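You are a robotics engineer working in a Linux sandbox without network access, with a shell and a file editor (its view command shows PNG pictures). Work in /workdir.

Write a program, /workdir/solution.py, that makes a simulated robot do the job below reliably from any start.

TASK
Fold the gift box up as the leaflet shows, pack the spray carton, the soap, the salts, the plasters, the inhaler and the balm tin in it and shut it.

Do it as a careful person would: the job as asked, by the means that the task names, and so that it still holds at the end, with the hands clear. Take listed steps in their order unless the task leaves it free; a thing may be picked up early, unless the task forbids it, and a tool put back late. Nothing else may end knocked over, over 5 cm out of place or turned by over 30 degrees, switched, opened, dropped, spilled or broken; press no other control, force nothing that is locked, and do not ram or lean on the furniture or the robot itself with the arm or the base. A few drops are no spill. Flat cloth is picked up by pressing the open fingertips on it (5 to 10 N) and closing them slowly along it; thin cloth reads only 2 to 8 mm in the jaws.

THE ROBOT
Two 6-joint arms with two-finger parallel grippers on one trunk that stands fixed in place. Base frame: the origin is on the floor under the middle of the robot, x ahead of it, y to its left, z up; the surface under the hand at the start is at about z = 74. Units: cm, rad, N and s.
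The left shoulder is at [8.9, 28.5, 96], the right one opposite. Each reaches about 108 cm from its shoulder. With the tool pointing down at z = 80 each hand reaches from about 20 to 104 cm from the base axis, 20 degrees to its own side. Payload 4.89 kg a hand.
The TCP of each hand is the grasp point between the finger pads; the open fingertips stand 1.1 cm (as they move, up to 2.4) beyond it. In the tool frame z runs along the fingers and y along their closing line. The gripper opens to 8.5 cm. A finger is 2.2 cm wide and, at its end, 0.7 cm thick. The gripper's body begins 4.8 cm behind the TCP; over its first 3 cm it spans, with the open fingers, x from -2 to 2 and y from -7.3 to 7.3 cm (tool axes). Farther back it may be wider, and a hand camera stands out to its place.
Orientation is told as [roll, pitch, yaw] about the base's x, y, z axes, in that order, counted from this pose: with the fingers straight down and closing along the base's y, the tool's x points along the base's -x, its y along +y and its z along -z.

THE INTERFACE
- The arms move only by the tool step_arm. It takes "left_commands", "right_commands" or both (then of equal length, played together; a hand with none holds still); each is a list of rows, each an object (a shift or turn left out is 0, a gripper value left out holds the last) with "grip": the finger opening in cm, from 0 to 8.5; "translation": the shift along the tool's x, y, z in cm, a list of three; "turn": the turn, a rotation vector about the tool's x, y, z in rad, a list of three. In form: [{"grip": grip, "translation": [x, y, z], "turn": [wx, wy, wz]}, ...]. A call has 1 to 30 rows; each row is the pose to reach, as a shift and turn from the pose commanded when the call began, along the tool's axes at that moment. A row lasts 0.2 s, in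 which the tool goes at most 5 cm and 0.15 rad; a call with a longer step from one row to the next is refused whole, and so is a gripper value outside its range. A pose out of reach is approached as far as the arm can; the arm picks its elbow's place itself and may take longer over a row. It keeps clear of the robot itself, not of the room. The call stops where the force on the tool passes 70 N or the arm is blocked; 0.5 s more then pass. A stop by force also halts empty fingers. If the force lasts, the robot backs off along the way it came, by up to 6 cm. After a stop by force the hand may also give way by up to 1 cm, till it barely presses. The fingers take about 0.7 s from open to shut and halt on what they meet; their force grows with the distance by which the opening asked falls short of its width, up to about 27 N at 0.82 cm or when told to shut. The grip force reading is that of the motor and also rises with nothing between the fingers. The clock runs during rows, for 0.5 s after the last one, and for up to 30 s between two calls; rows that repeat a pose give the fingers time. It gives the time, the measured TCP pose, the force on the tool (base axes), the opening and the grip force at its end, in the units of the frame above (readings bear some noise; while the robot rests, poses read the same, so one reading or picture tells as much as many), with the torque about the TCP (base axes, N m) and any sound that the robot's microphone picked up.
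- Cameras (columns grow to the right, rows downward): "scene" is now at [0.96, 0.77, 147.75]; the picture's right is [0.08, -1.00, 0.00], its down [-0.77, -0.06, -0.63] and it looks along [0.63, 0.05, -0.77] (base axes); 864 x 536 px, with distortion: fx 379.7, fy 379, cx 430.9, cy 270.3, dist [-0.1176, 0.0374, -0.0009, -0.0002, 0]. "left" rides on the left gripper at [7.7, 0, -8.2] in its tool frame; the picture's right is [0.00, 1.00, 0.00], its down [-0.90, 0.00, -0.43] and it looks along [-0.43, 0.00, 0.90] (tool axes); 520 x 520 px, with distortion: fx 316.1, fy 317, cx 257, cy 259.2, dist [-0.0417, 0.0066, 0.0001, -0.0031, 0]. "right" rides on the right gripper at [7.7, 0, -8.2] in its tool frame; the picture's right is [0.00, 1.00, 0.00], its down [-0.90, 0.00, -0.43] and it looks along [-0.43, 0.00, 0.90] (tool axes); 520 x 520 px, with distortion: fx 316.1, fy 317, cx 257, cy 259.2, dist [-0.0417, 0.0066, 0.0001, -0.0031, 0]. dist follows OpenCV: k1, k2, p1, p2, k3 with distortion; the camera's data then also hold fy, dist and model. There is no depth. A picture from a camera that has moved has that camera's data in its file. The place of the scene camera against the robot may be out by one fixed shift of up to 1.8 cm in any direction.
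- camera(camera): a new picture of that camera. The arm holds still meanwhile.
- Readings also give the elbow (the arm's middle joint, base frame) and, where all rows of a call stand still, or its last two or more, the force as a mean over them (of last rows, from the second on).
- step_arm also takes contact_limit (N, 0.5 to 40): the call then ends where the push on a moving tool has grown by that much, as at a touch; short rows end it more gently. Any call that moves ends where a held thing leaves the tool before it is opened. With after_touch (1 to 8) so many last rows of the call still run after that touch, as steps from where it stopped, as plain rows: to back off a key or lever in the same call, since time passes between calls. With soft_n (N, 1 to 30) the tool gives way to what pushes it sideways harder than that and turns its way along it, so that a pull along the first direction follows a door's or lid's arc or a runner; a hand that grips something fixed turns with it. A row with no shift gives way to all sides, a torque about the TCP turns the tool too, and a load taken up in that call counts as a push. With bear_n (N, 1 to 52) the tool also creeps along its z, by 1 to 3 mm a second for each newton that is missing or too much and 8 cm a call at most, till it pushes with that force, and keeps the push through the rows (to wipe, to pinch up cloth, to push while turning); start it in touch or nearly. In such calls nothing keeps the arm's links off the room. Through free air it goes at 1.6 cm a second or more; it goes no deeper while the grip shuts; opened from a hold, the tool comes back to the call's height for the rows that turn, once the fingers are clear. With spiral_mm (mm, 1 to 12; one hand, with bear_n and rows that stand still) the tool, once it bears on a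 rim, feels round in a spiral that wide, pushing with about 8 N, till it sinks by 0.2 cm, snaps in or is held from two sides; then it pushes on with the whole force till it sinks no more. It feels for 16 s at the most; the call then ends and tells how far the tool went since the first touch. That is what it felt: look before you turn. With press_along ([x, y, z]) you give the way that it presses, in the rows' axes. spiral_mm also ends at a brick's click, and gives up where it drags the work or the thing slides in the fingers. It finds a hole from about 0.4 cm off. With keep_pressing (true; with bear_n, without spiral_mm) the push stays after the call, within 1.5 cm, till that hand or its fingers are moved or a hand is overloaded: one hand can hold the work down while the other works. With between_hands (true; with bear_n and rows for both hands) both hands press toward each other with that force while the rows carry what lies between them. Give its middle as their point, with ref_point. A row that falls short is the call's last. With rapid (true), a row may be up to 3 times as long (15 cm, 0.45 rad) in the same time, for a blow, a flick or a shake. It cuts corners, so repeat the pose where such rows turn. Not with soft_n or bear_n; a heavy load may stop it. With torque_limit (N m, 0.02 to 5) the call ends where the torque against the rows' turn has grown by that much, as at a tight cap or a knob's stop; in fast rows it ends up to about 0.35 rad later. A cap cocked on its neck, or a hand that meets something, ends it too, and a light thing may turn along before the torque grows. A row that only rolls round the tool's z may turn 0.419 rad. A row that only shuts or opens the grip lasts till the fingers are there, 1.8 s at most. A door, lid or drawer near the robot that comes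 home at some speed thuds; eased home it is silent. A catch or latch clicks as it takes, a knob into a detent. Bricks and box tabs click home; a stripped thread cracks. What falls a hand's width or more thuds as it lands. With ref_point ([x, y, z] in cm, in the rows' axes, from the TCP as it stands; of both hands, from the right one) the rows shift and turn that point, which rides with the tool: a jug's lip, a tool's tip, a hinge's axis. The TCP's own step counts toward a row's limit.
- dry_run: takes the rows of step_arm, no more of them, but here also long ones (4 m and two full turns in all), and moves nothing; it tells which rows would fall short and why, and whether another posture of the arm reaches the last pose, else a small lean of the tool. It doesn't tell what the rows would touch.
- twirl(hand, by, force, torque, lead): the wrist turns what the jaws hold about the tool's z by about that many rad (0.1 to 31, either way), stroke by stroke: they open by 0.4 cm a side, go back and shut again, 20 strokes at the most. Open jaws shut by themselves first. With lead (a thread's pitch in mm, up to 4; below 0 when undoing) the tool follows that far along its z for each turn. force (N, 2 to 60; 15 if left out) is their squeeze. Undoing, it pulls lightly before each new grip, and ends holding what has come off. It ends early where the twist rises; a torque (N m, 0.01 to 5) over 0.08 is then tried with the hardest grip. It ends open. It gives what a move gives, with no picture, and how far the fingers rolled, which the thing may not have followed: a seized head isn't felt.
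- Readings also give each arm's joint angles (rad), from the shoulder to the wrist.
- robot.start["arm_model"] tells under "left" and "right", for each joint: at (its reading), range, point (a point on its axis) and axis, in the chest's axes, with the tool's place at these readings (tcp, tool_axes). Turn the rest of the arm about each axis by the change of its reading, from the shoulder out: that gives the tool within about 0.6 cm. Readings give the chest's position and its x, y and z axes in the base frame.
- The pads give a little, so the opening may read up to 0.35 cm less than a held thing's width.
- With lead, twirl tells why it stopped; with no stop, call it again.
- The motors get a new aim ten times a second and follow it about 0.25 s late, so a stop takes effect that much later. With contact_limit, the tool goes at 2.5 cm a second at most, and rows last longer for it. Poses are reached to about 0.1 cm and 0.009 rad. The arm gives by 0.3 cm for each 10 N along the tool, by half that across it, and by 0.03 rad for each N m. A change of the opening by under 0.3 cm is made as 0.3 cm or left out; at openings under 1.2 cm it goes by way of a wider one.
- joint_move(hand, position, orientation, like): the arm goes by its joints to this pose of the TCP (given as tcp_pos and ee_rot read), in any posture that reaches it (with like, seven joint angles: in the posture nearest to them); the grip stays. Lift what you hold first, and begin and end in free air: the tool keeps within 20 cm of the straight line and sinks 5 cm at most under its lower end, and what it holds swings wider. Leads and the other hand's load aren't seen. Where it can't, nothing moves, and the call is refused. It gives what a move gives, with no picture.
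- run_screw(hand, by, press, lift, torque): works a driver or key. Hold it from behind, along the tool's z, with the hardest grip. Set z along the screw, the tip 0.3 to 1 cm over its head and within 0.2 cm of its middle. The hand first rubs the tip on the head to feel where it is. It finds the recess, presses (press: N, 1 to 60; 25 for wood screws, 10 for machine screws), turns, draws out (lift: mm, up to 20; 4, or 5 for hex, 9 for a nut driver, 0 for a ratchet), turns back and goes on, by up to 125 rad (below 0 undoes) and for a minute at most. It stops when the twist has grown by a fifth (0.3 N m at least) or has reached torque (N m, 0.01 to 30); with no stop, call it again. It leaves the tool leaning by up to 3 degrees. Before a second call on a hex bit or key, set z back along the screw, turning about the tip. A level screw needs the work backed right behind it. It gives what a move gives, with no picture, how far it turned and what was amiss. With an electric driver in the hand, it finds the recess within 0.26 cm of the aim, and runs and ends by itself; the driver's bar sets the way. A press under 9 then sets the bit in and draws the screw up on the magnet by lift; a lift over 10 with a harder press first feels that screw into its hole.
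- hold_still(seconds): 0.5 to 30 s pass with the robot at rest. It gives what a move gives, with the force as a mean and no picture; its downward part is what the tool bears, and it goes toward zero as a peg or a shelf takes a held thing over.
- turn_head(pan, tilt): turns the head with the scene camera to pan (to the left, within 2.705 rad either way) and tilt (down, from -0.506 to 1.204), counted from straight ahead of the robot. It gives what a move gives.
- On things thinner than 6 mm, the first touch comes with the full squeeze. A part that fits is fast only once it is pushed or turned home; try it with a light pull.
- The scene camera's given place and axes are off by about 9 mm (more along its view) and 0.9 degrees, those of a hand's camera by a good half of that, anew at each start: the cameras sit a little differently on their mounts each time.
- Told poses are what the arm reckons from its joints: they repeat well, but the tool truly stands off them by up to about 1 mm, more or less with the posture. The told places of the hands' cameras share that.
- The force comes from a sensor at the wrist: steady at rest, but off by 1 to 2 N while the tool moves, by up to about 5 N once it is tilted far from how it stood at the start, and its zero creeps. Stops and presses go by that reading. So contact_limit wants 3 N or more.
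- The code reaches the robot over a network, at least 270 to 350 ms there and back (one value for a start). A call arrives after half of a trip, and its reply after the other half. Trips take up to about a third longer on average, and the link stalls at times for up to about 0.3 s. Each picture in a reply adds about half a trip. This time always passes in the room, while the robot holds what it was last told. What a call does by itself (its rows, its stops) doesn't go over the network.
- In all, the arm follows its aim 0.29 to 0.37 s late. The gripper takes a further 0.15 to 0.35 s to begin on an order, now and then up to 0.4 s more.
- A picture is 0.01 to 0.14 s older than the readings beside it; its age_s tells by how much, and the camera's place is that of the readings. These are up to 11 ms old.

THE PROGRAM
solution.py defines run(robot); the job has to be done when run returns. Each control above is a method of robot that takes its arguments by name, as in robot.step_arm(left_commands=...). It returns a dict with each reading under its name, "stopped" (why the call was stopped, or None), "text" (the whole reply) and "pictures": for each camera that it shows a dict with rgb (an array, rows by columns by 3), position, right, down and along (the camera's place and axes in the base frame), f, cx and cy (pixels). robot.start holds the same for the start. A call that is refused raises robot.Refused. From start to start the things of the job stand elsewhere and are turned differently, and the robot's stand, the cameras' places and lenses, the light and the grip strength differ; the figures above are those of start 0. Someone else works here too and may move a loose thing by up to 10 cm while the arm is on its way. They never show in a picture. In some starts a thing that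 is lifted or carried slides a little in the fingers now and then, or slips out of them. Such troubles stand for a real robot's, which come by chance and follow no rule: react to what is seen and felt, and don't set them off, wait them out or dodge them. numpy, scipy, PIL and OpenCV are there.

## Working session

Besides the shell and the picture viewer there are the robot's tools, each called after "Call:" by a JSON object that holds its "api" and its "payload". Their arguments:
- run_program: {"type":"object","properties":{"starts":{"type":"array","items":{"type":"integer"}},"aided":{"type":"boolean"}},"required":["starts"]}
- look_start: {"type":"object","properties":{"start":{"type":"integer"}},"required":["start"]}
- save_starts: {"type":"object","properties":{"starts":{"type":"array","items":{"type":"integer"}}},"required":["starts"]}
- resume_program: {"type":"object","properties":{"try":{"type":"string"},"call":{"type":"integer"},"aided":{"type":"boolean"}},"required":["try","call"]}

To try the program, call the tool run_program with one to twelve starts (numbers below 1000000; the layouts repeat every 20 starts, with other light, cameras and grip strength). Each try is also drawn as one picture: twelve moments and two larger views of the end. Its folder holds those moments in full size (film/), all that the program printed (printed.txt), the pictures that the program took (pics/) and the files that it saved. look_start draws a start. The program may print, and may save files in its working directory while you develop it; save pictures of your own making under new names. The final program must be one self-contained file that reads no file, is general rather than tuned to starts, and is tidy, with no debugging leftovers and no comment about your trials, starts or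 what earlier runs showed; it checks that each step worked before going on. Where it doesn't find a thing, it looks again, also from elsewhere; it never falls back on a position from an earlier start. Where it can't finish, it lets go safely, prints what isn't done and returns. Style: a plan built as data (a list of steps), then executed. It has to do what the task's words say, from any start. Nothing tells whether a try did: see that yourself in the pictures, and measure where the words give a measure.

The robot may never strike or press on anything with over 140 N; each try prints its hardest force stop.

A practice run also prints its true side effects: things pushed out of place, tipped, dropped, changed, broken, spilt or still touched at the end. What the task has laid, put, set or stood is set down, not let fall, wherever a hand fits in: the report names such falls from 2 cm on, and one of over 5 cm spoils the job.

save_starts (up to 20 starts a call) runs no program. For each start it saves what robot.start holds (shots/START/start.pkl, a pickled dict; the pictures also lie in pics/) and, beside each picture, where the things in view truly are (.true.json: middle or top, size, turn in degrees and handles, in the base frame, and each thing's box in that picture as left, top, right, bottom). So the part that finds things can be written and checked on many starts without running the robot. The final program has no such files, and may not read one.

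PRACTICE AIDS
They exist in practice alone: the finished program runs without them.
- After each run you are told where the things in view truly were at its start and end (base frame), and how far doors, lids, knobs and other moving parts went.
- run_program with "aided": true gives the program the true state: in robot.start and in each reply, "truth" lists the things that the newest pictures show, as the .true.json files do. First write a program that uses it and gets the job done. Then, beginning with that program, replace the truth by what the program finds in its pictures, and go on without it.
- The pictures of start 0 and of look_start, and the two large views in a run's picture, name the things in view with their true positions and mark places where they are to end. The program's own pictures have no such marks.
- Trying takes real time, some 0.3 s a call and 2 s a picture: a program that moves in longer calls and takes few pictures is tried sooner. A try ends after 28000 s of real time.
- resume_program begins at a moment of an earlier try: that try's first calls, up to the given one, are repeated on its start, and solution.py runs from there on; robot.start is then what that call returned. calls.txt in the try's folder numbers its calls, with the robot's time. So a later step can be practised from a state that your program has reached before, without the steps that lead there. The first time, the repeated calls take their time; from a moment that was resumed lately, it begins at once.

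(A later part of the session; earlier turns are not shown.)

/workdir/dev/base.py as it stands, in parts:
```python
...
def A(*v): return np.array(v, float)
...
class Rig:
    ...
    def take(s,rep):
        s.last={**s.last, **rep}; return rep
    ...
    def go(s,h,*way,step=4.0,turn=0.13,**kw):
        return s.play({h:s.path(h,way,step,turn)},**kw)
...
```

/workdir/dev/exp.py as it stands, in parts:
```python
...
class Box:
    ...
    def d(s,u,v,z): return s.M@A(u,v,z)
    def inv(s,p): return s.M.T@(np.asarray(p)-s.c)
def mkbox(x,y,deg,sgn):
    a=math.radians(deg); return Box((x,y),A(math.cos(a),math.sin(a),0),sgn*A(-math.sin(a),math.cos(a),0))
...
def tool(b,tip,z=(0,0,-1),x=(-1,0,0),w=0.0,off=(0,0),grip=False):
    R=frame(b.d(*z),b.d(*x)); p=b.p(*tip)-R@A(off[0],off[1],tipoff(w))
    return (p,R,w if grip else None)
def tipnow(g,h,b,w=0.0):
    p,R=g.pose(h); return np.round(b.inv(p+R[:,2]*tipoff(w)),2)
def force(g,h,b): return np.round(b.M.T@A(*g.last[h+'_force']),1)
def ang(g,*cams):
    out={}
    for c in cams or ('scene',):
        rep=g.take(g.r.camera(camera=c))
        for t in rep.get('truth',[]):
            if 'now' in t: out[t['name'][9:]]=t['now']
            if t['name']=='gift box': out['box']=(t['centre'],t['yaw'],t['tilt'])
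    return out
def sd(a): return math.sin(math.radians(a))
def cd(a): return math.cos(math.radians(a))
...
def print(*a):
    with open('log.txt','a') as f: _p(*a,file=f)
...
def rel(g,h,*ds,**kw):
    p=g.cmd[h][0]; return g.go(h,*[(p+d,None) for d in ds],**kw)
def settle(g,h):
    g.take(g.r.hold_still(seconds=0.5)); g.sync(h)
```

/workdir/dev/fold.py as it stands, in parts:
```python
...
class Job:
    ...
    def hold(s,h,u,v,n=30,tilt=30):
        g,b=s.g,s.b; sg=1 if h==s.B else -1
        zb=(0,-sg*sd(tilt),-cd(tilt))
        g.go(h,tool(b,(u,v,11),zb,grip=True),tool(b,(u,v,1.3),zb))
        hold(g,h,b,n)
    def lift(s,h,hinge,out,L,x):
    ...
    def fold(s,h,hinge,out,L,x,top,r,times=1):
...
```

View /tmp/a.png

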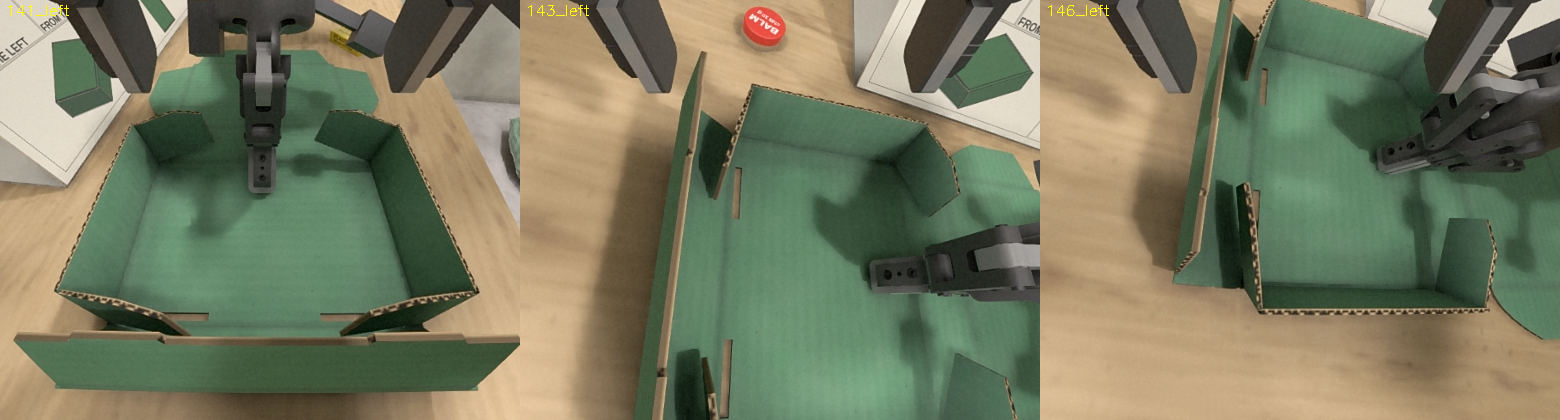

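```bash
cd /workdir; ls; ls dev; cat dev/base.py
```

```text
dev
pics
runs
shots
solution.py
start0
base.py
exp.py
fold.py
lg
ls_
outl.py
t1.py
truepose.json
vis.py
import math, json
import numpy as np
import cv2
from scipy.spatial.transform import Rotation as Rot

R0 = np.diag([-1.0, 1.0, -1.0])
def A(*v): return np.array(v, float)
def unit(v): v=np.asarray(v,float); return v/np.linalg.norm(v)
def rpy2R(rpy): return Rot.from_euler('xyz', rpy).as_matrix() @ R0
def R2rpy(R): return Rot.from_matrix(R @ R0.T).as_euler('xyz')
def rot(axis, deg): return Rot.from_rotvec(unit(axis)*math.radians(deg)).as_matrix()
def frame(z, x):
    z=unit(z); x=unit(np.asarray(x,float)-z*np.dot(x,z)); return np.column_stack([x,np.cross(z,x),z])

class Rig:
    def __init__(s, robot):
        s.r=robot; s.last=robot.start; s.cmd={}
        for h in ('left','right'): s.sync(h)
    def pose(s,h): return np.array(s.last[h+'_tcp_pos'],float), rpy2R(s.last[h+'_ee_rot'])
    def sync(s,h): s.cmd[h]=s.pose(h)
    def take(s,rep):
        s.last={**s.last, **rep}; return rep
    def path(s,h,way,step=4.0,turn=0.13):
        p,R=s.cmd[h]; out=[]
        for w in way:
            q,Q=w[0],w[1]; g=w[2] if len(w)>2 else None
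            q=p if q is None else np.asarray(q,float); Q=R if Q is None else Q
            rv=Rot.from_matrix(R.T@Q).as_rotvec()
            n=max(1,math.ceil(max(np.linalg.norm(q-p)/step,np.linalg.norm(rv)/turn)))
            for i in range(1,n+1): out.append((p+(q-p)*i/n,R@Rot.from_rotvec(rv*i/n).as_matrix(),g))
            p,R=q,Q
        return out
    def rows(s,h,poses):
        p,R=s.cmd[h]; out=[]
        for q,Q,g in poses:
            r={'translation':[float(v) for v in R.T@(q-p)],'turn':[float(v) for v in Rot.from_matrix(R.T@Q).as_rotvec()]}
            if g is not None: r['grip']=float(g)
            out.append(r)
        return out
    def play(s,paths,**kw):
        n=max(len(v) for v in paths.values())
        paths={h:v+[v[-1]]*(n-len(v)) for h,v in paths.items()}
        i=0
        while i<n:
            j=min(n,i+30)
            for h in paths:
                for k in range(i,j):
                    if Rot.from_matrix(s.cmd[h][1].T@paths[h][k][1]).magnitude()>2.8: j=min(j,k);break
            rep=s.take(s.r.step_arm(**{h+'_commands':s.rows(h,v[i:j]) for h,v in paths.items()},**kw))
            if rep['stopped']:
                for h in paths: s.sync(h)
                print('stopped:',rep['stopped'][:90])
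                return rep
            for h,v in paths.items(): s.cmd[h]=v[j-1][:2]
            i=j
        return rep
    def go(s,h,*way,step=4.0,turn=0.13,**kw):
        return s.play({h:s.path(h,way,step,turn)},**kw)
    def cam(s,c):
        return s.take(s.r.camera(camera=c))['pictures'][c]
```

```bash
cd /workdir/dev; cat exp.py; cat fold.py; cat t1.py
```

```text
Z=A(0,0,1)
class Box:
    def __init__(s,c,U,V): s.c=A(c[0],c[1],74.0); s.U=U; s.V=V; s.M=np.column_stack([U,V,Z])
    def p(s,u,v,z): return s.c+s.M@A(u,v,z)
    def d(s,u,v,z): return s.M@A(u,v,z)
    def inv(s,p): return s.M.T@(np.asarray(p)-s.c)
def mkbox(x,y,deg,sgn):
    a=math.radians(deg); return Box((x,y),A(math.cos(a),math.sin(a),0),sgn*A(-math.sin(a),math.cos(a),0))
def tipoff(w): return float(np.interp(w,[0,2,4,6,8.5],[2.4,2.35,2.15,1.8,1.1]))
def tool(b,tip,z=(0,0,-1),x=(-1,0,0),w=0.0,off=(0,0),grip=False):
    R=frame(b.d(*z),b.d(*x)); p=b.p(*tip)-R@A(off[0],off[1],tipoff(w))
    return (p,R,w if grip else None)
def tipnow(g,h,b,w=0.0):
    p,R=g.pose(h); return np.round(b.inv(p+R[:,2]*tipoff(w)),2)
def force(g,h,b): return np.round(b.M.T@A(*g.last[h+'_force']),1)
def ang(g,*cams):
    out={}
    for c in cams or ('scene',):
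        rep=g.take(g.r.camera(camera=c))
        for t in rep.get('truth',[]):
            if 'now' in t: out[t['name'][9:]]=t['now']
            if t['name']=='gift box': out['box']=(t['centre'],t['yaw'],t['tilt'])
    return out
def sd(a): return math.sin(math.radians(a))
def cd(a): return math.cos(math.radians(a))
def snd(rep): return [l for l in rep['text'].split('\n') if 'sound' in l or 'heard' in l]
np.set_printoptions(suppress=True,precision=2,linewidth=200)
_p=print
def print(*a):
    with open('log.txt','a') as f: _p(*a,file=f)
def angs(g,names,*cams):
    a=ang(g,*cams); return [a.get(n) for n in names]
def hold(g,h,b,n):
    p,R=g.cmd[h]
    rep=g.take(g.r.step_arm(**{h+'_commands':[{}]*5},bear_n=n,keep_pressing=True,press_along=[float(v) for v in R.T@-Z]))
    g.sync(h); return rep
def rel(g,h,*ds,**kw):
    p=g.cmd[h][0]; return g.go(h,*[(p+d,None) for d in ds],**kw)
def settle(g,h):
    g.take(g.r.hold_still(seconds=0.5)); g.sync(h)
DOWN=(0,0,-1)
class Job:
    def __init__(s,g,b,F,B): s.g=g; s.b=b; s.F=F; s.B=B; s.names=None
    def st(s,h,names,*a,cams=None):
        g,b=s.g,s.b
        an=ang(g,*(cams or (h,)))
        print(*a,round(g.last['t']),tipnow(g,h,b,g.last[h+'_grip_width']),force(g,h,b),{n:an.get(n) for n in names} if names else an)
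    def park(s,h):
        sg=1 if h==s.B else -1
        p=s.b.inv(s.g.cmd[h][0]); s.g.go(h,(s.b.p(p[0],p[1],max(p[2],16)),None)); settle(s.g,h)
        s.g.go(h,tool(s.b,(-3,5+sg*24,18)))
    def hold(s,h,u,v,n=30,tilt=30):
        g,b=s.g,s.b; sg=1 if h==s.B else -1
        zb=(0,-sg*sd(tilt),-cd(tilt))
        g.go(h,tool(b,(u,v,11),zb,grip=True),tool(b,(u,v,1.3),zb))
        hold(g,h,b,n)
    def lift(s,h,hinge,out,L,x):
        # hinge (u,v), out (u,v) unit
        g,b=s.g,s.b; H=A(*hinge,0); o=A(*out,0)
        T=lambda r,z,**k: tool(b,H+o*(r+1.1)+Z*z,x=x,**k)
        p=b.inv(g.cmd[h][0]); zs=max(p[2]-2.4,9)
        g.go(h,(b.p(p[0],p[1],zs+2.4),None),T(L+0.7,zs,grip=True),T(L+0.7,0.6))
        g.go(h,T(L+0.7,-0.35),step=0.1,contact_limit=3)
        z0=tipnow(g,h,b)[2]
        g.go(h,T(L+0.3,z0-0.03))
        R=g.cmd[h][1]; pa=lambda a:[float(v) for v in R.T@b.d(*(-o*cd(a)-Z*sd(a)))]
        rep=g.go(h,*[(None,None)]*3,bear_n=10,press_along=pa(0)); g.sync(h)
        e=(tipnow(g,h,b)-H)@o-1.1-L
        print('  z0',z0,'edge err',round(e,2),force(g,h,b))
        a0=0
        for a1 in (25,50):
            rel(g,h,*[b.d(*(-o*L*(cd(a0)-cd(a))+Z*L*(sd(a)-sd(a0)))) for a in np.linspace(a0,a1,7)[1:]],bear_n=10,press_along=pa((a0+a1)/2)); a0=a1; g.sync(h)
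        print('  lifted',tipnow(g,h,b),force(g,h,b))
        rel(g,h,b.d(*(o*1.2+Z*0.3)),b.d(*(o*2.6))); g.sync(h)
    def fold(s,h,hinge,out,L,x,top,r,times=1):
        g,b=s.g,s.b; H=A(*hinge,0); o=A(*out,0)
        T=lambda r,z: tool(b,H+o*(r+1.1)+Z*z,x=x)
        face=lambda a: T(r*cd(a)+0.15*sd(a),0.15+r*sd(a)-0.15*cd(a))
        way=[T(L+0.6,2.5),T(L+0.6,0.4)]
        g.go(h,*way)
        way=[T(L*cd(a)+0.15*sd(a),max(0.4,L*sd(a)-(L-r))) for a in range(20,91,10)]
        way+=[face(a) for a in np.linspace(90,top,8)[1:]]
        g.go(h,*way,step=0.8); print('  top',tipnow(g,h,b),force(g,h,b))
        for k in range(times-1):
            g.go(h,*[face(a) for a in list(np.linspace(top,75,4)[1:])+list(np.linspace(75,top,6)[1:])])
        s.face=face
    def unface(s,h,top):
        s.g.go(h,*[s.face(a) for a in np.linspace(top,100,4)[1:]])
        p=s.b.inv(s.g.cmd[h][0]); s.g.go(h,(s.b.p(p[0],p[1],11.5),None))
    def side(s,h,su,v=2):
        s.lift(h,(su*9.65,v),(su,0),4.8,(-1,0,0))
        s.fold(h,(su*9.65,v),(su,0),4.8,(-1,0,0),141,3.6,2)
        s.st(h,None if 0 else ['right side','left side','box'],'side',su)
        s.unface(h,141)
    def ear(s,h,su,sv,top=150,sa=78):
        g,b=s.g,s.b
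        r=4.2; z=2.3
        def P(a):
            # side leans by its angle; finger centre stays 1.35 off the ear's outer face
            hu=9.65+3.2*cd(sa)/sd(sa)
            d=A(-su*sd(a),sv*cd(a),0); n=A(su*cd(a),sv*sd(a),0)
            return tool(b,A(su*hu,sv*6.84,z)+d*r+n*(0.15+1.1*abs(cd(a))*0.85+1.3*abs(sd(a))*0.85+0.1))
        p0=P(-25)
        g.go(h,(p0[0]+Z*7,p0[1]),p0)
        for a in (45,90,120,top):
            g.go(h,*[P(x) for x in np.arange(a-45 if a<=90 else a-30,a+1,7.5)[1:]])
            s.st(h,s.names,'  ear',a)
        g.go(h,P(top-25),P(top-45),(P(top-45)[0]+Z*7,None))
    def front(s,h):
        g,b=s.g,s.b; N=['front wall','wall top','inner wall','right side','left side','right front ear','box']
        s.lift(h,(0,-12.3),(0,-1),4.85,(0,-1,0))
        s.st(h,N,'lifted')
        d=lambda a:A(0,-cd(a),sd(a)); n=lambda a:A(0,-sd(a),-cd(a))
        def pt(th,be,r): return A(0,-7.15,0.15)+4.83*d(th)+0.67*d(th+be/2)+r*d(th+be)+0.15*n(th+be)
        def corner(th,be):
            a=th+be
            if a>=90: return pt(th,be,3.4)
            e=pt(th,be,4.5); return A(0,e[1],max(0.4,e[2]-1.1))
        T=lambda c: tool(b,c+A(0,-1.1,0),x=(0,-1,0))
        g.go(h,T(A(0,-17.8,2.5)),T(A(0,-17.8,0.4)))
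        prev=(0,20)
        for cur in ((15,30),(30,38),(45,45),(60,52),(75,60),(90,70),(90,90),(90,115),(90,135)):
            g.go(h,*[T(corner(*(A(*prev)+(A(*cur)-A(*prev))*k/3))) for k in (1,2,3)]); prev=cur
            s.st(h,N,cur)
        g.go(h,T(corner(90,100)),T(corner(75,80)),T(corner(55,70)),T(corner(55,70)+A(0,-3,1)))
        s.st(h,N,'rel',cams=(h,s.B,'scene'))
def run(robot):
    g=Rig(robot); b=mkbox(54.35,14.75,7.4,-1); F,B='left','right'
    j=Job(g,b,F,B)
    g.go(F,tool(b,(0,-12,14),x=(0,-1,0)))
    g.go(F,tool(b,(0,-3,15),z=(0,0.35,-1),x=(0,-1,0),w=8.5,grip=True))
    j.st(F,None)
    g.go(F,tool(b,(6,-7,12),z=(0,0.35,-1),x=(-1,0,0),w=8.5,grip=True))
    j.st(F,None)
    g.go(F,tool(b,(-3,-7,12),z=(0,0.35,-1),x=(-1,0,0),w=8.5,grip=True))
    j.st(F,None)
```

View /workdir/start0/pics/000_scene.png

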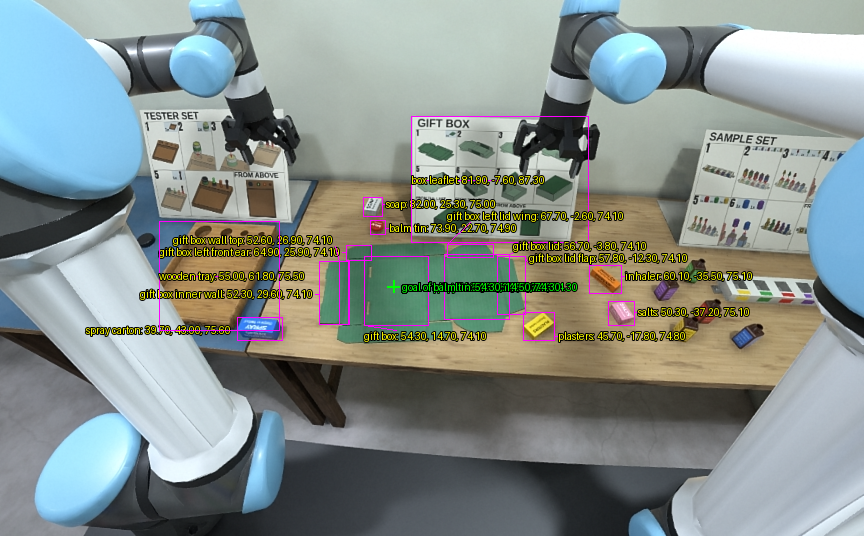

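```bash
cd /workdir/dev; cat outl.py; cat vis.py; cat lg ls_; ls ../runs; ls ../runs/012_start0; cat ../shots/0/pics/*scene*.true.json | head -c 5000
```

```text
from vis import *
import glob,math
from scipy.optimize import least_squares
from scipy.spatial.transform import Rotation as Rot
fs=sorted(glob.glob('../runs/010_start0/pics/*_right.png'))[1:]+sorted(glob.glob('../runs/003_start0/pics/*_right.png'))[7:15]
a=math.radians(7.54); U=np.array([math.cos(a),math.sin(a),0]); V=np.array([U[1],-U[0],0]); c0=np.array([54.26,14.68,74.0])
def green(rgb):
    f=cv2.GaussianBlur(rgb.astype(np.float32),(0,0),0.7); return (f[...,1]-f[...,0])/(f[...,1]+f[...,0]+8)
data=[]
for x in fs:
    c=load(x); g=green(c['rgb']); G=cv2.resize(g,None,fx=3,fy=3,interpolation=cv2.INTER_LINEAR)
    m=(G>0.07).astype(np.uint8); cs,_=cv2.findContours(m,cv2.RETR_LIST,cv2.CHAIN_APPROX_NONE)
    p=np.concatenate([k[:,0] for k in cs if len(k)>100])[::6].astype(float); p=(p+0.5)/3-0.5
    ok=(p.min(1)>4)&(p[:,0]<515)&(p[:,1]<290); p=p[ok]
    K=np.array([[c['f'],0,c['cx']],[0,c['fy'],c['cy']],[0,0,1]])
    n=cv2.undistortPoints(p[:,None],K,np.array(c['dist'],float))[:,0]
    data.append((c,np.column_stack([n,np.ones(len(n))])))
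def back(x,z=0.27):
    out=[]
    for c,n in data:
        R=np.column_stack([c['right'],c['down'],c['along']]); o=c['position']+R@x[:3]; d=n@(R@Rot.from_rotvec(x[3:6]).as_matrix()).T
        P=o+d*((74+z-o[2])/d[:,2])[:,None]-c0; out.append(np.column_stack([P@U,P@V]))
    return out
half=np.array([(0,-17.05),(3.6,-17.05),(3.7,-17.35),(6.8,-17.35),(6.9,-17.05),(9.0,-17.05),(9.5,-11.98),(9.8,-11.98),(9.8,-7.2),(9.9,-7.2),(9.9,-12.65),(13.2,-12.65),(14.3,-10.7),(14.3,-6.85),(14.5,-6.85),(14.5,6.85),(14.3,6.85),(14.3,10.3),(13.2,12.2),(9.9,12.2),(9.9,6.9),(9.65,6.9),(9.65,11.95),(9.2,11.95),(9.2,12.55),(10.2,12.9),(11.3,13.9),(12.3,15.3),(13.1,17.0),(13.1,23.1),(9.2,24.6),(9.2,25.25),(8.7,25.25),(7.6,29.15),(0,29.15)])
def dist(P,h):
    P=np.column_stack([abs(P[:,0]),P[:,1]]); a=h[:-1];e=h[1:]-a
    t=np.clip(((P[:,None]-a)*e).sum(-1)/(e*e).sum(-1),0,1); D=np.linalg.norm(P[:,None]-a-t[...,None]*e,axis=-1); return D.min(1)
x=np.zeros(6)
for s in (0.5,0.15,0.06):
    x=least_squares(lambda x:dist(np.concatenate(back(x)),half),x,loss='cauchy',f_scale=s,x_scale=[1,1,1,.02,.02,.02]).x; print(x[:3].round(2),np.degrees(x[3:]).round(2))
P=np.concatenate(back(x)); res=0.03
im=np.full((520,1600,3),255,np.uint8); T=lambda p:(int((p[1]+18)/res),int(abs(p[0])/res))
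for v in range(-18,31): cv2.line(im,T((0,v)),T((15.5,v)),(230,230,230)); cv2.putText(im,str(v),T((0.5,v)),0,0.35,(0,0,0))
for u in range(0,16): cv2.line(im,T((u,-18)),T((u,30)),(230,230,230)); cv2.putText(im,str(u),T((u,0)),0,0.35,(0,0,0))
cv2.polylines(im,[np.array([T(p) for p in half])],False,(0,200,0))
for p in P:
    q=T(p)
    if 0<=q[0]<1600 and q[1]<520: im[q[1],q[0]]=(255,0,0) if p[0]>0 else (0,0,255)
Image.fromarray(im).save('/tmp/a.png')
P=np.column_stack([abs(P[:,0]),P[:,1]])
for i in range(len(half)-1):
    a=half[i];e=half[i+1]-a;L=np.linalg.norm(e);e=e/L;t=(P-a)@e;n=(P-a)@np.array([e[1],-e[0]]);m=(t>0.1*L)&(t<0.9*L)&(abs(n)<0.3)
    if m.sum()>10 and L>0.9: k=np.polyfit(t[m],n[m],1); print(a,half[i+1],m.sum(),round(k[1],2),round(k[1]+k[0]*L,2),round(np.median(n[m]),2))
import json,numpy as np,cv2
from PIL import Image
def load(path):
    d=json.load(open(path.replace('.png','.json'))); d={k:(np.array(v) if isinstance(v,list) else v) for k,v in d.items()}
    d['rgb']=np.array(Image.open(path).convert('RGB')); return d
def project(c,P):
    P=np.asarray(P,float)-c['position']
    z=P@c['along']; x=P@c['right']/z; y=P@c['down']/z
    k1,k2,p1,p2,k3=c['dist']; r=x*x+y*y; f=1+k1*r+k2*r*r+k3*r**3
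    u=x*f+2*p1*x*y+p2*(r+2*x*x); v=y*f+p1*(r+2*y*y)+2*p2*x*y
    uv=np.stack([c['f']*u+c['cx'],c['fy']*v+c['cy']],-1)
    uv[(z<0.5)|(r>2.2)]=-1000
    return uv
def rect(c,o,ex,ey,xr,yr,res):
    xs=np.arange(xr[0],xr[1],res); ys=np.arange(yr[0],yr[1],res)
    P=np.asarray(o)+xs[None,:,None]*np.asarray(ex)+ys[:,None,None]*np.asarray(ey)
    uv=project(c,P).astype(np.float32)
    return cv2.remap(c['rgb'],uv[...,0],uv[...,1],cv2.INTER_CUBIC)
def sheet(ims,cols,out,scale=1):
    ims=[Image.fromarray(i) if isinstance(i,np.ndarray) else (Image.open(i).convert('RGB') if isinstance(i,str) else i) for i in ims]
    w=max(i.width for i in ims);h=max(i.height for i in ims)
    W=Image.new('RGB',(w*cols,h*((len(ims)+cols-1)//cols)))
    for k,i in enumerate(ims): W.paste(i,(w*(k%cols),h*(k//cols)))
    if scale!=1: W=W.resize((int(W.width*scale),int(W.height*scale)),Image.LANCZOS)
    W.save(out)
#!/bin/bash
cd /workdir/runs; d=$(ls -d * | tail -${1:-1}); for x in $d; do echo "== $x"; cat $x/log.txt | cut -c1-${2:-260}; tail -5 $x/printed.txt | cut -c1-200; done
#!/usr/bin/env python3
import sys,glob; sys.path.insert(0,'/workdir/dev')
from vis import *
# ls_ cam idx,idx.. [cols] [scale] [run]
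cam=sys.argv[1]; run=sorted(glob.glob('/workdir/runs/*'))[-1] if len(sys.argv)<6 else glob.glob('/workdir/runs/'+sys.argv[5]+'*')[0]
f=sorted(glob.glob(run+'/pics/*_'+cam+'.png')) if cam!='film' else sorted(glob.glob(run+'/film/*.png'))
if cam=='all': f=sorted(glob.glob(run+'/pics/*.png'))
idx=range(len(f))[slice(*[int(x) if x else None for x in sys.argv[2].split(':')])] if ':' in sys.argv[2] else [int(x) for x in sys.argv[2].split(',')]
ims=[]
for i in idx:
    im=np.array(Image.open(f[i]).convert('RGB'))
    if im.shape[0]==520 and im.shape[1]==520: im=np.ascontiguousarray(im[::-1,::-1][100:])
    elif cam=='all': im=np.ascontiguousarray(im[50:470,170:690])
    im=(255*(im/255.)**0.75).astype(np.uint8)
    cv2.putText(im,f[i].split('/')[-1][:-4],(5,15),0,0.5,(255,255,0),1); ims.append(im)
sheet(ims,int(sys.argv[3]) if len(sys.argv)>3 else 3,'/tmp/a.png',float(sys.argv[4]) if len(sys.argv)>4 else 1); print(len(f))
002_start0
003_start0
004_start0
005_start0
006_start0
007_start0
008_start0
009_start0
010_start0
011_start0
012_start0
013_start0
calls.txt
film
film.png
log.txt
pics
printed.txt
solution.py
{"time_s": 0.0, "things": [{"name": "gift box", "centre": [54.3, 14.7, 74.1], "size": [19.3, 14.3, 0.3], "yaw": -172.0, "tilt": 0, "foot_top_z": [74.0, 74.3], "box": [364, 256, 428, 325]}, {"name": "spray carton", "centre": [39.7, 43.0, 75.6], "size": [8.2, 3.3, 3.3], "yaw": 90.0, "tilt": 0, "foot_top_z": [74.0, 77.3], "box": [237, 317, 282, 340]}, {"name": "gift box inside", "top": [54.3, 14.5, 74.3], "size": [16.6, 10.6], "yaw": -172.0}, {"name": "soap", "centre": [82.0, 25.3, 75.0], "size": [5.5, 3.6, 2.0], "yaw": -8.0, "tilt": 0, "foot_top_z": [74.0, 76.0], "box": [363, 197, 382, 216]}, {"name": "salts", "centre": [50.3, -37.2, 75.1], "size": [4.5, 3.2, 2.2], "yaw":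 -161.0, "tilt": 0, "foot_top_z": [74.0, 76.2], "box": [608, 301, 634, 325]}, {"name": "plasters", "centre": [45.7, -17.8, 74.8], "size": [6.0, 3.4, 1.7], "yaw": 130.0, "tilt": 0, "foot_top_z": [74.0, 75.7], "box": [523, 312, 554, 340]}, {"name": "inhaler", "centre": [60.1, -35.5, 75.1], "size": [7.2, 2.2, 2.2], "yaw": -140.0, "tilt": 0, "foot_top_z": [74.0, 76.2], "box": [589, 265, 621, 293]}, {"name": "balm tin", "centre": [73.9, 22.7, 74.9], "size": [3.7, 3.7, 1.8], "yaw": 73.0, "tilt": 0, "foot_top_z": [74.0, 75.8], "box": [370, 220, 385, 234]}, {"name": "box leaflet", "centre": [81.9, -7.6, 87.3], "size": [42.0, 19.3, 26.5], "yaw": -88.0, "tilt": 0, "foot_top_z": [74.0, 100.5], "box": [411, 116, 588, 242]}, {"name": "gift box lid flap", "centre": [57.8, -12.3, 74.1], "handles": [[58.0, -13.5, 74.1]], "moves": "turns", "axis": [-0.99, -0.13, 0.0], "pivot": [57.6, -10.3, 74.1], "now": 0.0, "shut_open": [90.0, 0.0], "box": [497, 256, 525, 314]}, {"name": "gift box left front ear", "centre": [64.9, 25.9, 74.1], "handles": [[63.7, 28.1, 74.1]], "moves": "turns", "axis": [0.99, 0.13, 0.0], "pivot": [65.4, 23.1, 74.1], "now": -0.0, "shut_open": [90.0, 0.0], "box": [346, 245, 371, 260]}, {"name": "gift box lid", "centre": [56.7, -3.8, 74.1], "moves": "turns", "axis": [-0.99, -0.13, 0.0], "pivot": [55.8, 2.8, 74.1], "now": 0.0, "shut_open": [90.0, 0.0], "box": [444, 254, 509, 319]}, {"name": "gift box inner wall", "centre": [52.3, 29.6, 74.1], "handles": [[52.1, 31.1, 74.1]], "moves": "turns", "axis": [0.99, 0.13, 0.0], "pivot": [52.6, 27.2, 74.1], "now": 0.0, "shut_open": [90.0, 0.0], "box": [319, 261, 348, 324]}, {"name": "gift box left lid wing", "centre": [67.7, -2.6, 74.1], "handles": [[69.2, -3.5, 74.1]], "moves": "turns", "axis": [0.13, -0.99, 0.0], "pivot": [65.8, -2.6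, 74.1], "now": 0.0, "shut_open": [90.0, 0.0], "box": [447, 244, 493, 257]}, {"name": "gift box wall top", "centre": [52.6, 26.9, 74.1], "moves": "turns", "axis": [0.99, 0.13, 0.0], "pivot": [52.7, 26.6, 74.1], "now": -0.0, "shut_open": [90.0, 0.0], "box": [339, 261, 349, 324]}, {"name": "wooden tray", "centre": [55.0, 61.8, 75.5], "size": [24.0, 30.8, 3.0], "yaw": -90.0, "tilt": 0, "foot_top_z": [74.0, 77.0], "box": [159, 221, 279, 330]}]}
```

```bash
cd /workdir/dev; cat > t1.py <<'EOF'
def run(robot):
    g=Rig(robot); b=mkbox(54.26,14.68,7.54,-1); F,B='left','right'
    j=Job(g,b,F,B)
    j.hold(F,0,-3.5)
    su=-1; h=B
    j.lift(h,(su*9.65,2),(su,0),4.8,(-1,0,0))
    H=A(su*9.65,2,0); o=A(su,0,0); x=(-1,0,0); r=3.6
    def m(tag):
        a=ang(g,h,'scene'); print(tag,round(g.last['t']),a.get('left side'),a.get('right side'),force(g,h,b))
    j.fold(h,(su*9.65,2),(su,0),4.8,x,122,r); m('top')
    T=lambda r,z: tool(b,H+o*r+Z*z,x=x)
    inner=lambda a: T(r*cd(a)-0.15*sd(a)-1.1,0.15+r*sd(a)+0.15*cd(a))
    def over(top,wait=0):
        g.go(h,T(5.5,8),T(5.5,3),j.face(60),*[j.face(a) for a in np.linspace(60,top,8)[1:]]); m('at %d'%top)
        if wait: g.take(robot.hold_still(seconds=wait)); m('held')
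        g.go(h,*[j.face(a) for a in np.linspace(top,50,8)[1:]],T(6.5,3),T(6.5,8)); m(' rest')
    def back(a1):
        g.go(h,T(-1.5,8),T(-1.5,3.6),*[inner(a) for a in np.linspace(85,a1,6)]); m('back %d'%a1)
        g.go(h,*[inner(a) for a in np.linspace(a1,85,6)],T(-1.5,3.6),T(-1.5,8)); m(' rest')
    g.go(h,*[j.face(a) for a in np.linspace(122,45,8)[1:]],T(6.5,3),T(6.5,8)); m(' rest')
    for w in (10,30):
        g.take(robot.hold_still(seconds=w)); m(' wait')
    over(122,25)
    g.take(robot.hold_still(seconds=30)); m(' wait')
    for a1 in (55,45,35,20,5): back(a1)
    over(90); over(122)
EOF
cat > mk <<'EOF'
#!/bin/bash
cd /workdir/dev; cat base.py exp.py fold.py t1.py > ../solution.py; python3 -m py_compile ../solution.py
EOF
chmod +x mk; ./mk
```

```text
(no output)
```

Call:
{"api": "run_program", "payload": {"starts": [0], "aided": true}}

```text
start 0: the program ran to its end; ended at 202 s after 76 calls; force stops 0; side effects: gift box is still touched; picture: runs/014_start0/film.png
truly, at the start (base frame, cm): gift box middle [54.3, 14.7, 74.1], turned -172.0 degrees; spray carton middle [39.7, 43.0, 75.6], turned 90.0 degrees; gift box inside top [54.3, 14.5, 74.3], turned -172.0 degrees; soap middle [82.0, 25.3, 75.0], turned -8.0 degrees; salts middle [50.3, -37.2, 75.1], turned -161.0 degrees; plasters middle [45.7, -17.8, 74.8], turned 130.0 degrees; inhaler middle [60.1, -35.5, 75.1], turned -140.0 degrees; balm tin middle [73.9, 22.7, 74.9], turned 73.0 degrees; box leaflet middle [81.9, -7.6, 87.3], turned -88.0 degrees; gift box lid flap middle [57.8, -12.3, 74.1], turned to 0.0 degrees (shut 90.0, open 0.0); gift box left front ear middle [64.9, 25.9, 74.1], turned to -0.0 degrees (shut 90.0, open 0.0); gift box lid middle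 [56.7, -3.8, 74.1], turned to 0.0 degrees (shut 90.0, open 0.0); gift box inner wall middle [52.3, 29.6, 74.1], turned to 0.0 degrees (shut 90.0, open 0.0); gift box left lid wing middle [67.7, -2.6, 74.1], turned to 0.0 degrees (shut 90.0, open 0.0); gift box wall top middle [52.6, 26.9, 74.1], turned to -0.0 degrees (shut 90.0, open 0.0); wooden tray middle [55.0, 61.8, 75.5], turned -90.0 degrees
truly, at the end (base frame, cm): gift box middle [54.5, 14.8, 74.1], turned -172.0 degrees; spray carton middle [39.7, 43.0, 75.6], turned 90.0 degrees; gift box inside top [54.5, 14.6, 74.3], turned -172.0 degrees; soap middle [82.0, 25.3, 75.0], turned -8.0 degrees; salts middle [50.3, -37.2, 75.1], turned -161.0 degrees; plasters middle [45.7, -17.8, 74.8], turned 130.0 degrees; inhaler middle [60.1, -35.5, 75.1], turned -140.0 degrees; balm tin middle [73.9, 22.7, 74.9], turned 73.0 degrees; gift box front wall middle [53.2, 24.2, 74.2], turned to 0.1 degrees (shut 90.0, open 0.0); gift box wall top middle [52.8, 27.0, 74.2], turned to -0.0 degrees (shut 90.0, open 0.0); gift box inner wall middle [52.4, 29.6, 74.2], turned to -0.0 degrees (shut 90.0, open 0.0); gift box right side middle [42.5, 13.1, 74.3], turned to 2.9 degrees (shut 90.0, open 0.0); gift box right front ear middle [41.2, 22.8, 74.3], turned to -0.0 degrees (shut 90.0, open 0.0); gift box left side middle [66.4, 16.4, 74.2], turned to 0.1 degrees (shut 90.0, open 0.0); gift box left front ear middle [65.1, 26.0, 74.2], turned to 0.0 degrees (shut 90.0, open 0.0); gift box right back ear middle [43.8, 3.7, 74.3], turned to -0.0 degrees (shut 90.0, open 0.0)
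truly, parts that move: gift box lid flap turns from 90 (shut) to 0 (open) degrees: 0 at the start, 0 to 0 on the way, 0 at the end; gift box left front ear turns from 90 (shut) to 0 (open) degrees: -0 at the start, -0 to -0 on the way, 0 at the end; gift box lid turns from 90 (shut) to 0 (open) degrees: 0 at the start, 0 to 0 on the way, 0 at the end; gift box inner wall turns from 90 (shut) to 0 (open) degrees: 0 at the start, 0 to 0 on the way, -0 at the end; gift box left lid wing turns from 90 (shut) to 0 (open) degrees: 0 at the start, 0 to 0 on the way, 0 at the end; gift box wall top turns from 90 (shut) to 0 (open) degrees: -0 at the start, -0 to -0 on the way, -0 at the end; gift box front wall turns from 90 (shut) to 0 (open) degrees: -0 at the start, -0 to 0.1 on the way, 0.1 at the end; gift box right side turns from 90 (shut) to 0 (open) degrees: 0 at the start, 0 to 2.9 on the way, 2.9 at the end
```

```bash
cd /workdir/dev; ./lg
```

```text
== 014_start0
stopped: stopped in row 9 (right hand): the force on the tool changed by as much as was asked; the 
  z0 0.01 edge err -0.03 [-4.8  1.8  3.5]
  lifted [-12.22   2.     2.63] [-0.7 -0.6  0.2]
  top [-8.98  1.95  3.34] [-0.8 -0.4  0.4]
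top 28 0.0 2.7 [-0.8 -0.4  0.4]
 rest 32 0.0 2.7 [-0.2 -0.4 -0.4]
 wait 44 0.0 2.7 [-0.7 -0.4 -0.6]
 wait 76 0.0 2.8 [-0.6 -0.8 -0.9]
at 122 80 0.0 2.8 [-0.4 -0.9  0.5]
held 107 0.0 2.8 [-0.5 -0.9  0.2]
 rest 111 0.0 2.8 [-0.2 -1.1 -0.6]
 wait 143 0.0 2.8 [-0.4 -1.1 -0.6]
back 55 148 0.1 2.8 [ 0.5 -0.6  0.2]
 rest 152 0.1 2.8 [-0.2 -0.8 -0.3]
back 45 156 0.1 2.8 [ 0.5 -1.2  0.9]
 rest 160 0.1 2.8 [-0.7 -0.7 -0.8]
back 35 164 0.1 2.9 [-0.2 -0.9  0.1]
 rest 168 0.1 2.9 [-0.3 -0.2 -0.5]
back 20 172 0.1 2.9 [-0.2 -0.9  0.9]
 rest 176 0.1 2.9 [ 0.1 -0.5 -0.3]
back 5 180 0.1 2.9 [-0.4 -0.3  0.3]
 rest 184 0.1 2.9 [-0.3 -0.8 -0.1]
at 90 188 0.1 2.9 [-0.4 -1.3  0.2]
 rest 192 0.1 2.9 [-0.1 -1.2 -0.3]
at 122 197 0.1 2.9 [-0.8 -1.3  0. ]
 rest 201 0.1 2.9 [-0.7 -1.  -0.6]
```

```bash
cd /workdir/dev; cat > t1.py <<'EOF'
def run(robot):
    g=Rig(robot); b=mkbox(54.26,14.68,7.54,-1); F,B='left','right'
    j=Job(g,b,F,B)
    j.hold(F,0,-3.5)
    h=B
    def test(name,hinge,out,L,x,dl,stages,n=5):
        H=A(*hinge,0); o=A(*out,0)
        T=lambda r,z,**k: tool(b,H+o*(r+1.1)+Z*z,x=x,**k)
        p=b.inv(g.cmd[h][0]); zs=max(p[2]-2.4,9)
        g.go(h,(b.p(p[0],p[1],zs+2.4),None)); settle(g,h)
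        g.go(h,T(L+0.7,zs,grip=True),T(L+0.7,0.4))
        def m(tag):
            a=ang(g,h,'scene'); q=tipnow(g,h,b); an=a.get(name) or 0
            print(tag,round(g.last['t'],1),an,'r',round((q-H)@o-1.1,2),'z',q[2],'edge z',round(0.15+L*sd(an)-0.15*cd(an),2),'r',round(L*cd(an)+0.15*sd(an),2),'F',force(g,h,b),force(g,F,b),a['box'][0])
        g.go(h,T(L+0.7,-0.35),step=0.05,contact_limit=3); m('table')
        z0=tipnow(g,h,b)[2]
        rel(g,h,Z*0.1); m('up')
        rel(g,h,b.d(*(-o*1.2)),step=0.05,contact_limit=3); m('edge')
        rel(g,h,b.d(*(-o*dl))); m('load')
        a0=0
        for a1 in stages:
            rel(g,h,*[b.d(*(-o*L*(cd(a0)-cd(a))+Z*L*(sd(a)-sd(a0)))) for a in np.linspace(a0,a1,n+1)[1:]]); a0=a1; m(' arc %d'%a1)
        rel(g,h,b.d(*(o*1.2+Z*0.3)),b.d(*(o*2.6))); m('rel')
    test('right side',(-9.65,2),(-1,0),4.8,(-1,0,0),0.3,(5,10,20,30,45),2)
    test('left side',(9.65,2),(1,0),4.8,(-1,0,0),0.5,(5,10,20,30,45),2)
EOF
./mk
```

```text
(no output)
```

Call:
{"api": "run_program", "payload": {"starts": [0], "aided": true}}

```text
start 0: the program ran to its end; ended at 78 s after 68 calls; force stops 0; side effects: gift box is still touched; picture: runs/015_start0/film.png
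truly, at the start (base frame, cm): gift box middle [54.3, 14.7, 74.1], turned -172.0 degrees; spray carton middle [39.7, 43.0, 75.6], turned 90.0 degrees; gift box inside top [54.3, 14.5, 74.3], turned -172.0 degrees; soap middle [82.0, 25.3, 75.0], turned -8.0 degrees; salts middle [50.3, -37.2, 75.1], turned -161.0 degrees; plasters middle [45.7, -17.8, 74.8], turned 130.0 degrees; inhaler middle [60.1, -35.5, 75.1], turned -140.0 degrees; balm tin middle [73.9, 22.7, 74.9], turned 73.0 degrees; box leaflet middle [81.9, -7.6, 87.3], turned -88.0 degrees; gift box lid flap middle [57.8, -12.3, 74.1], turned to 0.0 degrees (shut 90.0, open 0.0); gift box left front ear middle [64.9, 25.9, 74.1], turned to -0.0 degrees (shut 90.0, open 0.0); gift box lid middle [56.7, -3.8, 74.1], turned to 0.0 degrees (shut 90.0, open 0.0); gift box inner wall middle [52.3, 29.6, 74.1], turned to 0.0 degrees (shut 90.0, open 0.0); gift box left lid wing middle [67.7, -2.6, 74.1], turned to 0.0 degrees (shut 90.0, open 0.0); gift box wall top middle [52.6, 26.9, 74.1], turned to -0.0 degrees (shut 90.0, open 0.0); wooden tray middle [55.0, 61.8, 75.5], turned -90.0 degrees
truly, at the end (base frame, cm): gift box middle [54.3, 14.7, 74.1], turned -173.0 degrees; spray carton middle [39.7, 43.0, 75.6], turned 90.0 degrees; gift box inside top [54.3, 14.5, 74.3], turned -173.0 degrees; soap middle [82.0, 25.3, 75.0], turned -8.0 degrees; plasters middle [45.7, -17.8, 74.8], turned 130.0 degrees; balm tin middle [73.9, 22.7, 74.9], turned 73.0 degrees; gift box front wall middle [53.1, 24.2, 74.1], turned to 0.0 degrees (shut 90.0, open 0.0); gift box left side middle [66.3, 16.2, 74.2], turned to 0.1 degrees (shut 90.0, open 0.0); gift box wall top middle [52.8, 26.9, 74.2], turned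 to -0.0 degrees (shut 90.0, open 0.0); gift box left back ear middle [67.5, 6.8, 74.2], turned to 0.0 degrees (shut 90.0, open 0.0); gift box inner wall middle [52.4, 29.6, 74.2], turned to -0.0 degrees (shut 90.0, open 0.0); gift box right side middle [42.3, 13.2, 74.2], turned to 0.5 degrees (shut 90.0, open 0.0); gift box right front ear middle [41.1, 22.8, 74.2], turned to 0.0 degrees (shut 90.0, open 0.0); gift box left front ear middle [65.0, 25.9, 74.2], turned to 0.0 degrees (shut 90.0, open 0.0); gift box back wall middle [55.5, 5.2, 74.1], turned to 0.0 degrees (shut 90.0, open 0.0); gift box right back ear middle [43.6, 3.7, 74.2], turned to 0.0 degrees (shut 90.0, open 0.0)
truly, parts that move: gift box lid flap turns from 90 (shut) to 0 (open) degrees: 0 at the start, 0 to 0 on the way, 0 at the end; gift box left front ear turns from 90 (shut) to 0 (open) degrees: -0 at the start, -0 to -0 on the way, 0 at the end; gift box lid turns from 90 (shut) to 0 (open) degrees: 0 at the start, 0 to 0 on the way, 0 at the end; gift box inner wall turns from 90 (shut) to 0 (open) degrees: 0 at the start, 0 to 0 on the way, -0 at the end; gift box left lid wing turns from 90 (shut) to 0 (open) degrees: 0 at the start, 0 to 0 on the way, -0 at the end; gift box wall top turns from 90 (shut) to 0 (open) degrees: -0 at the start, -0 to -0 on the way, -0 at the end; gift box front wall turns from 90 (shut) to 0 (open) degrees: -0 at the start, -0 to -0 on the way, 0 at the end; gift box right side turns from 90 (shut) to 0 (open) degrees: 0 at the start, 0 to 3.1 on the way, 0.5 at the end
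```

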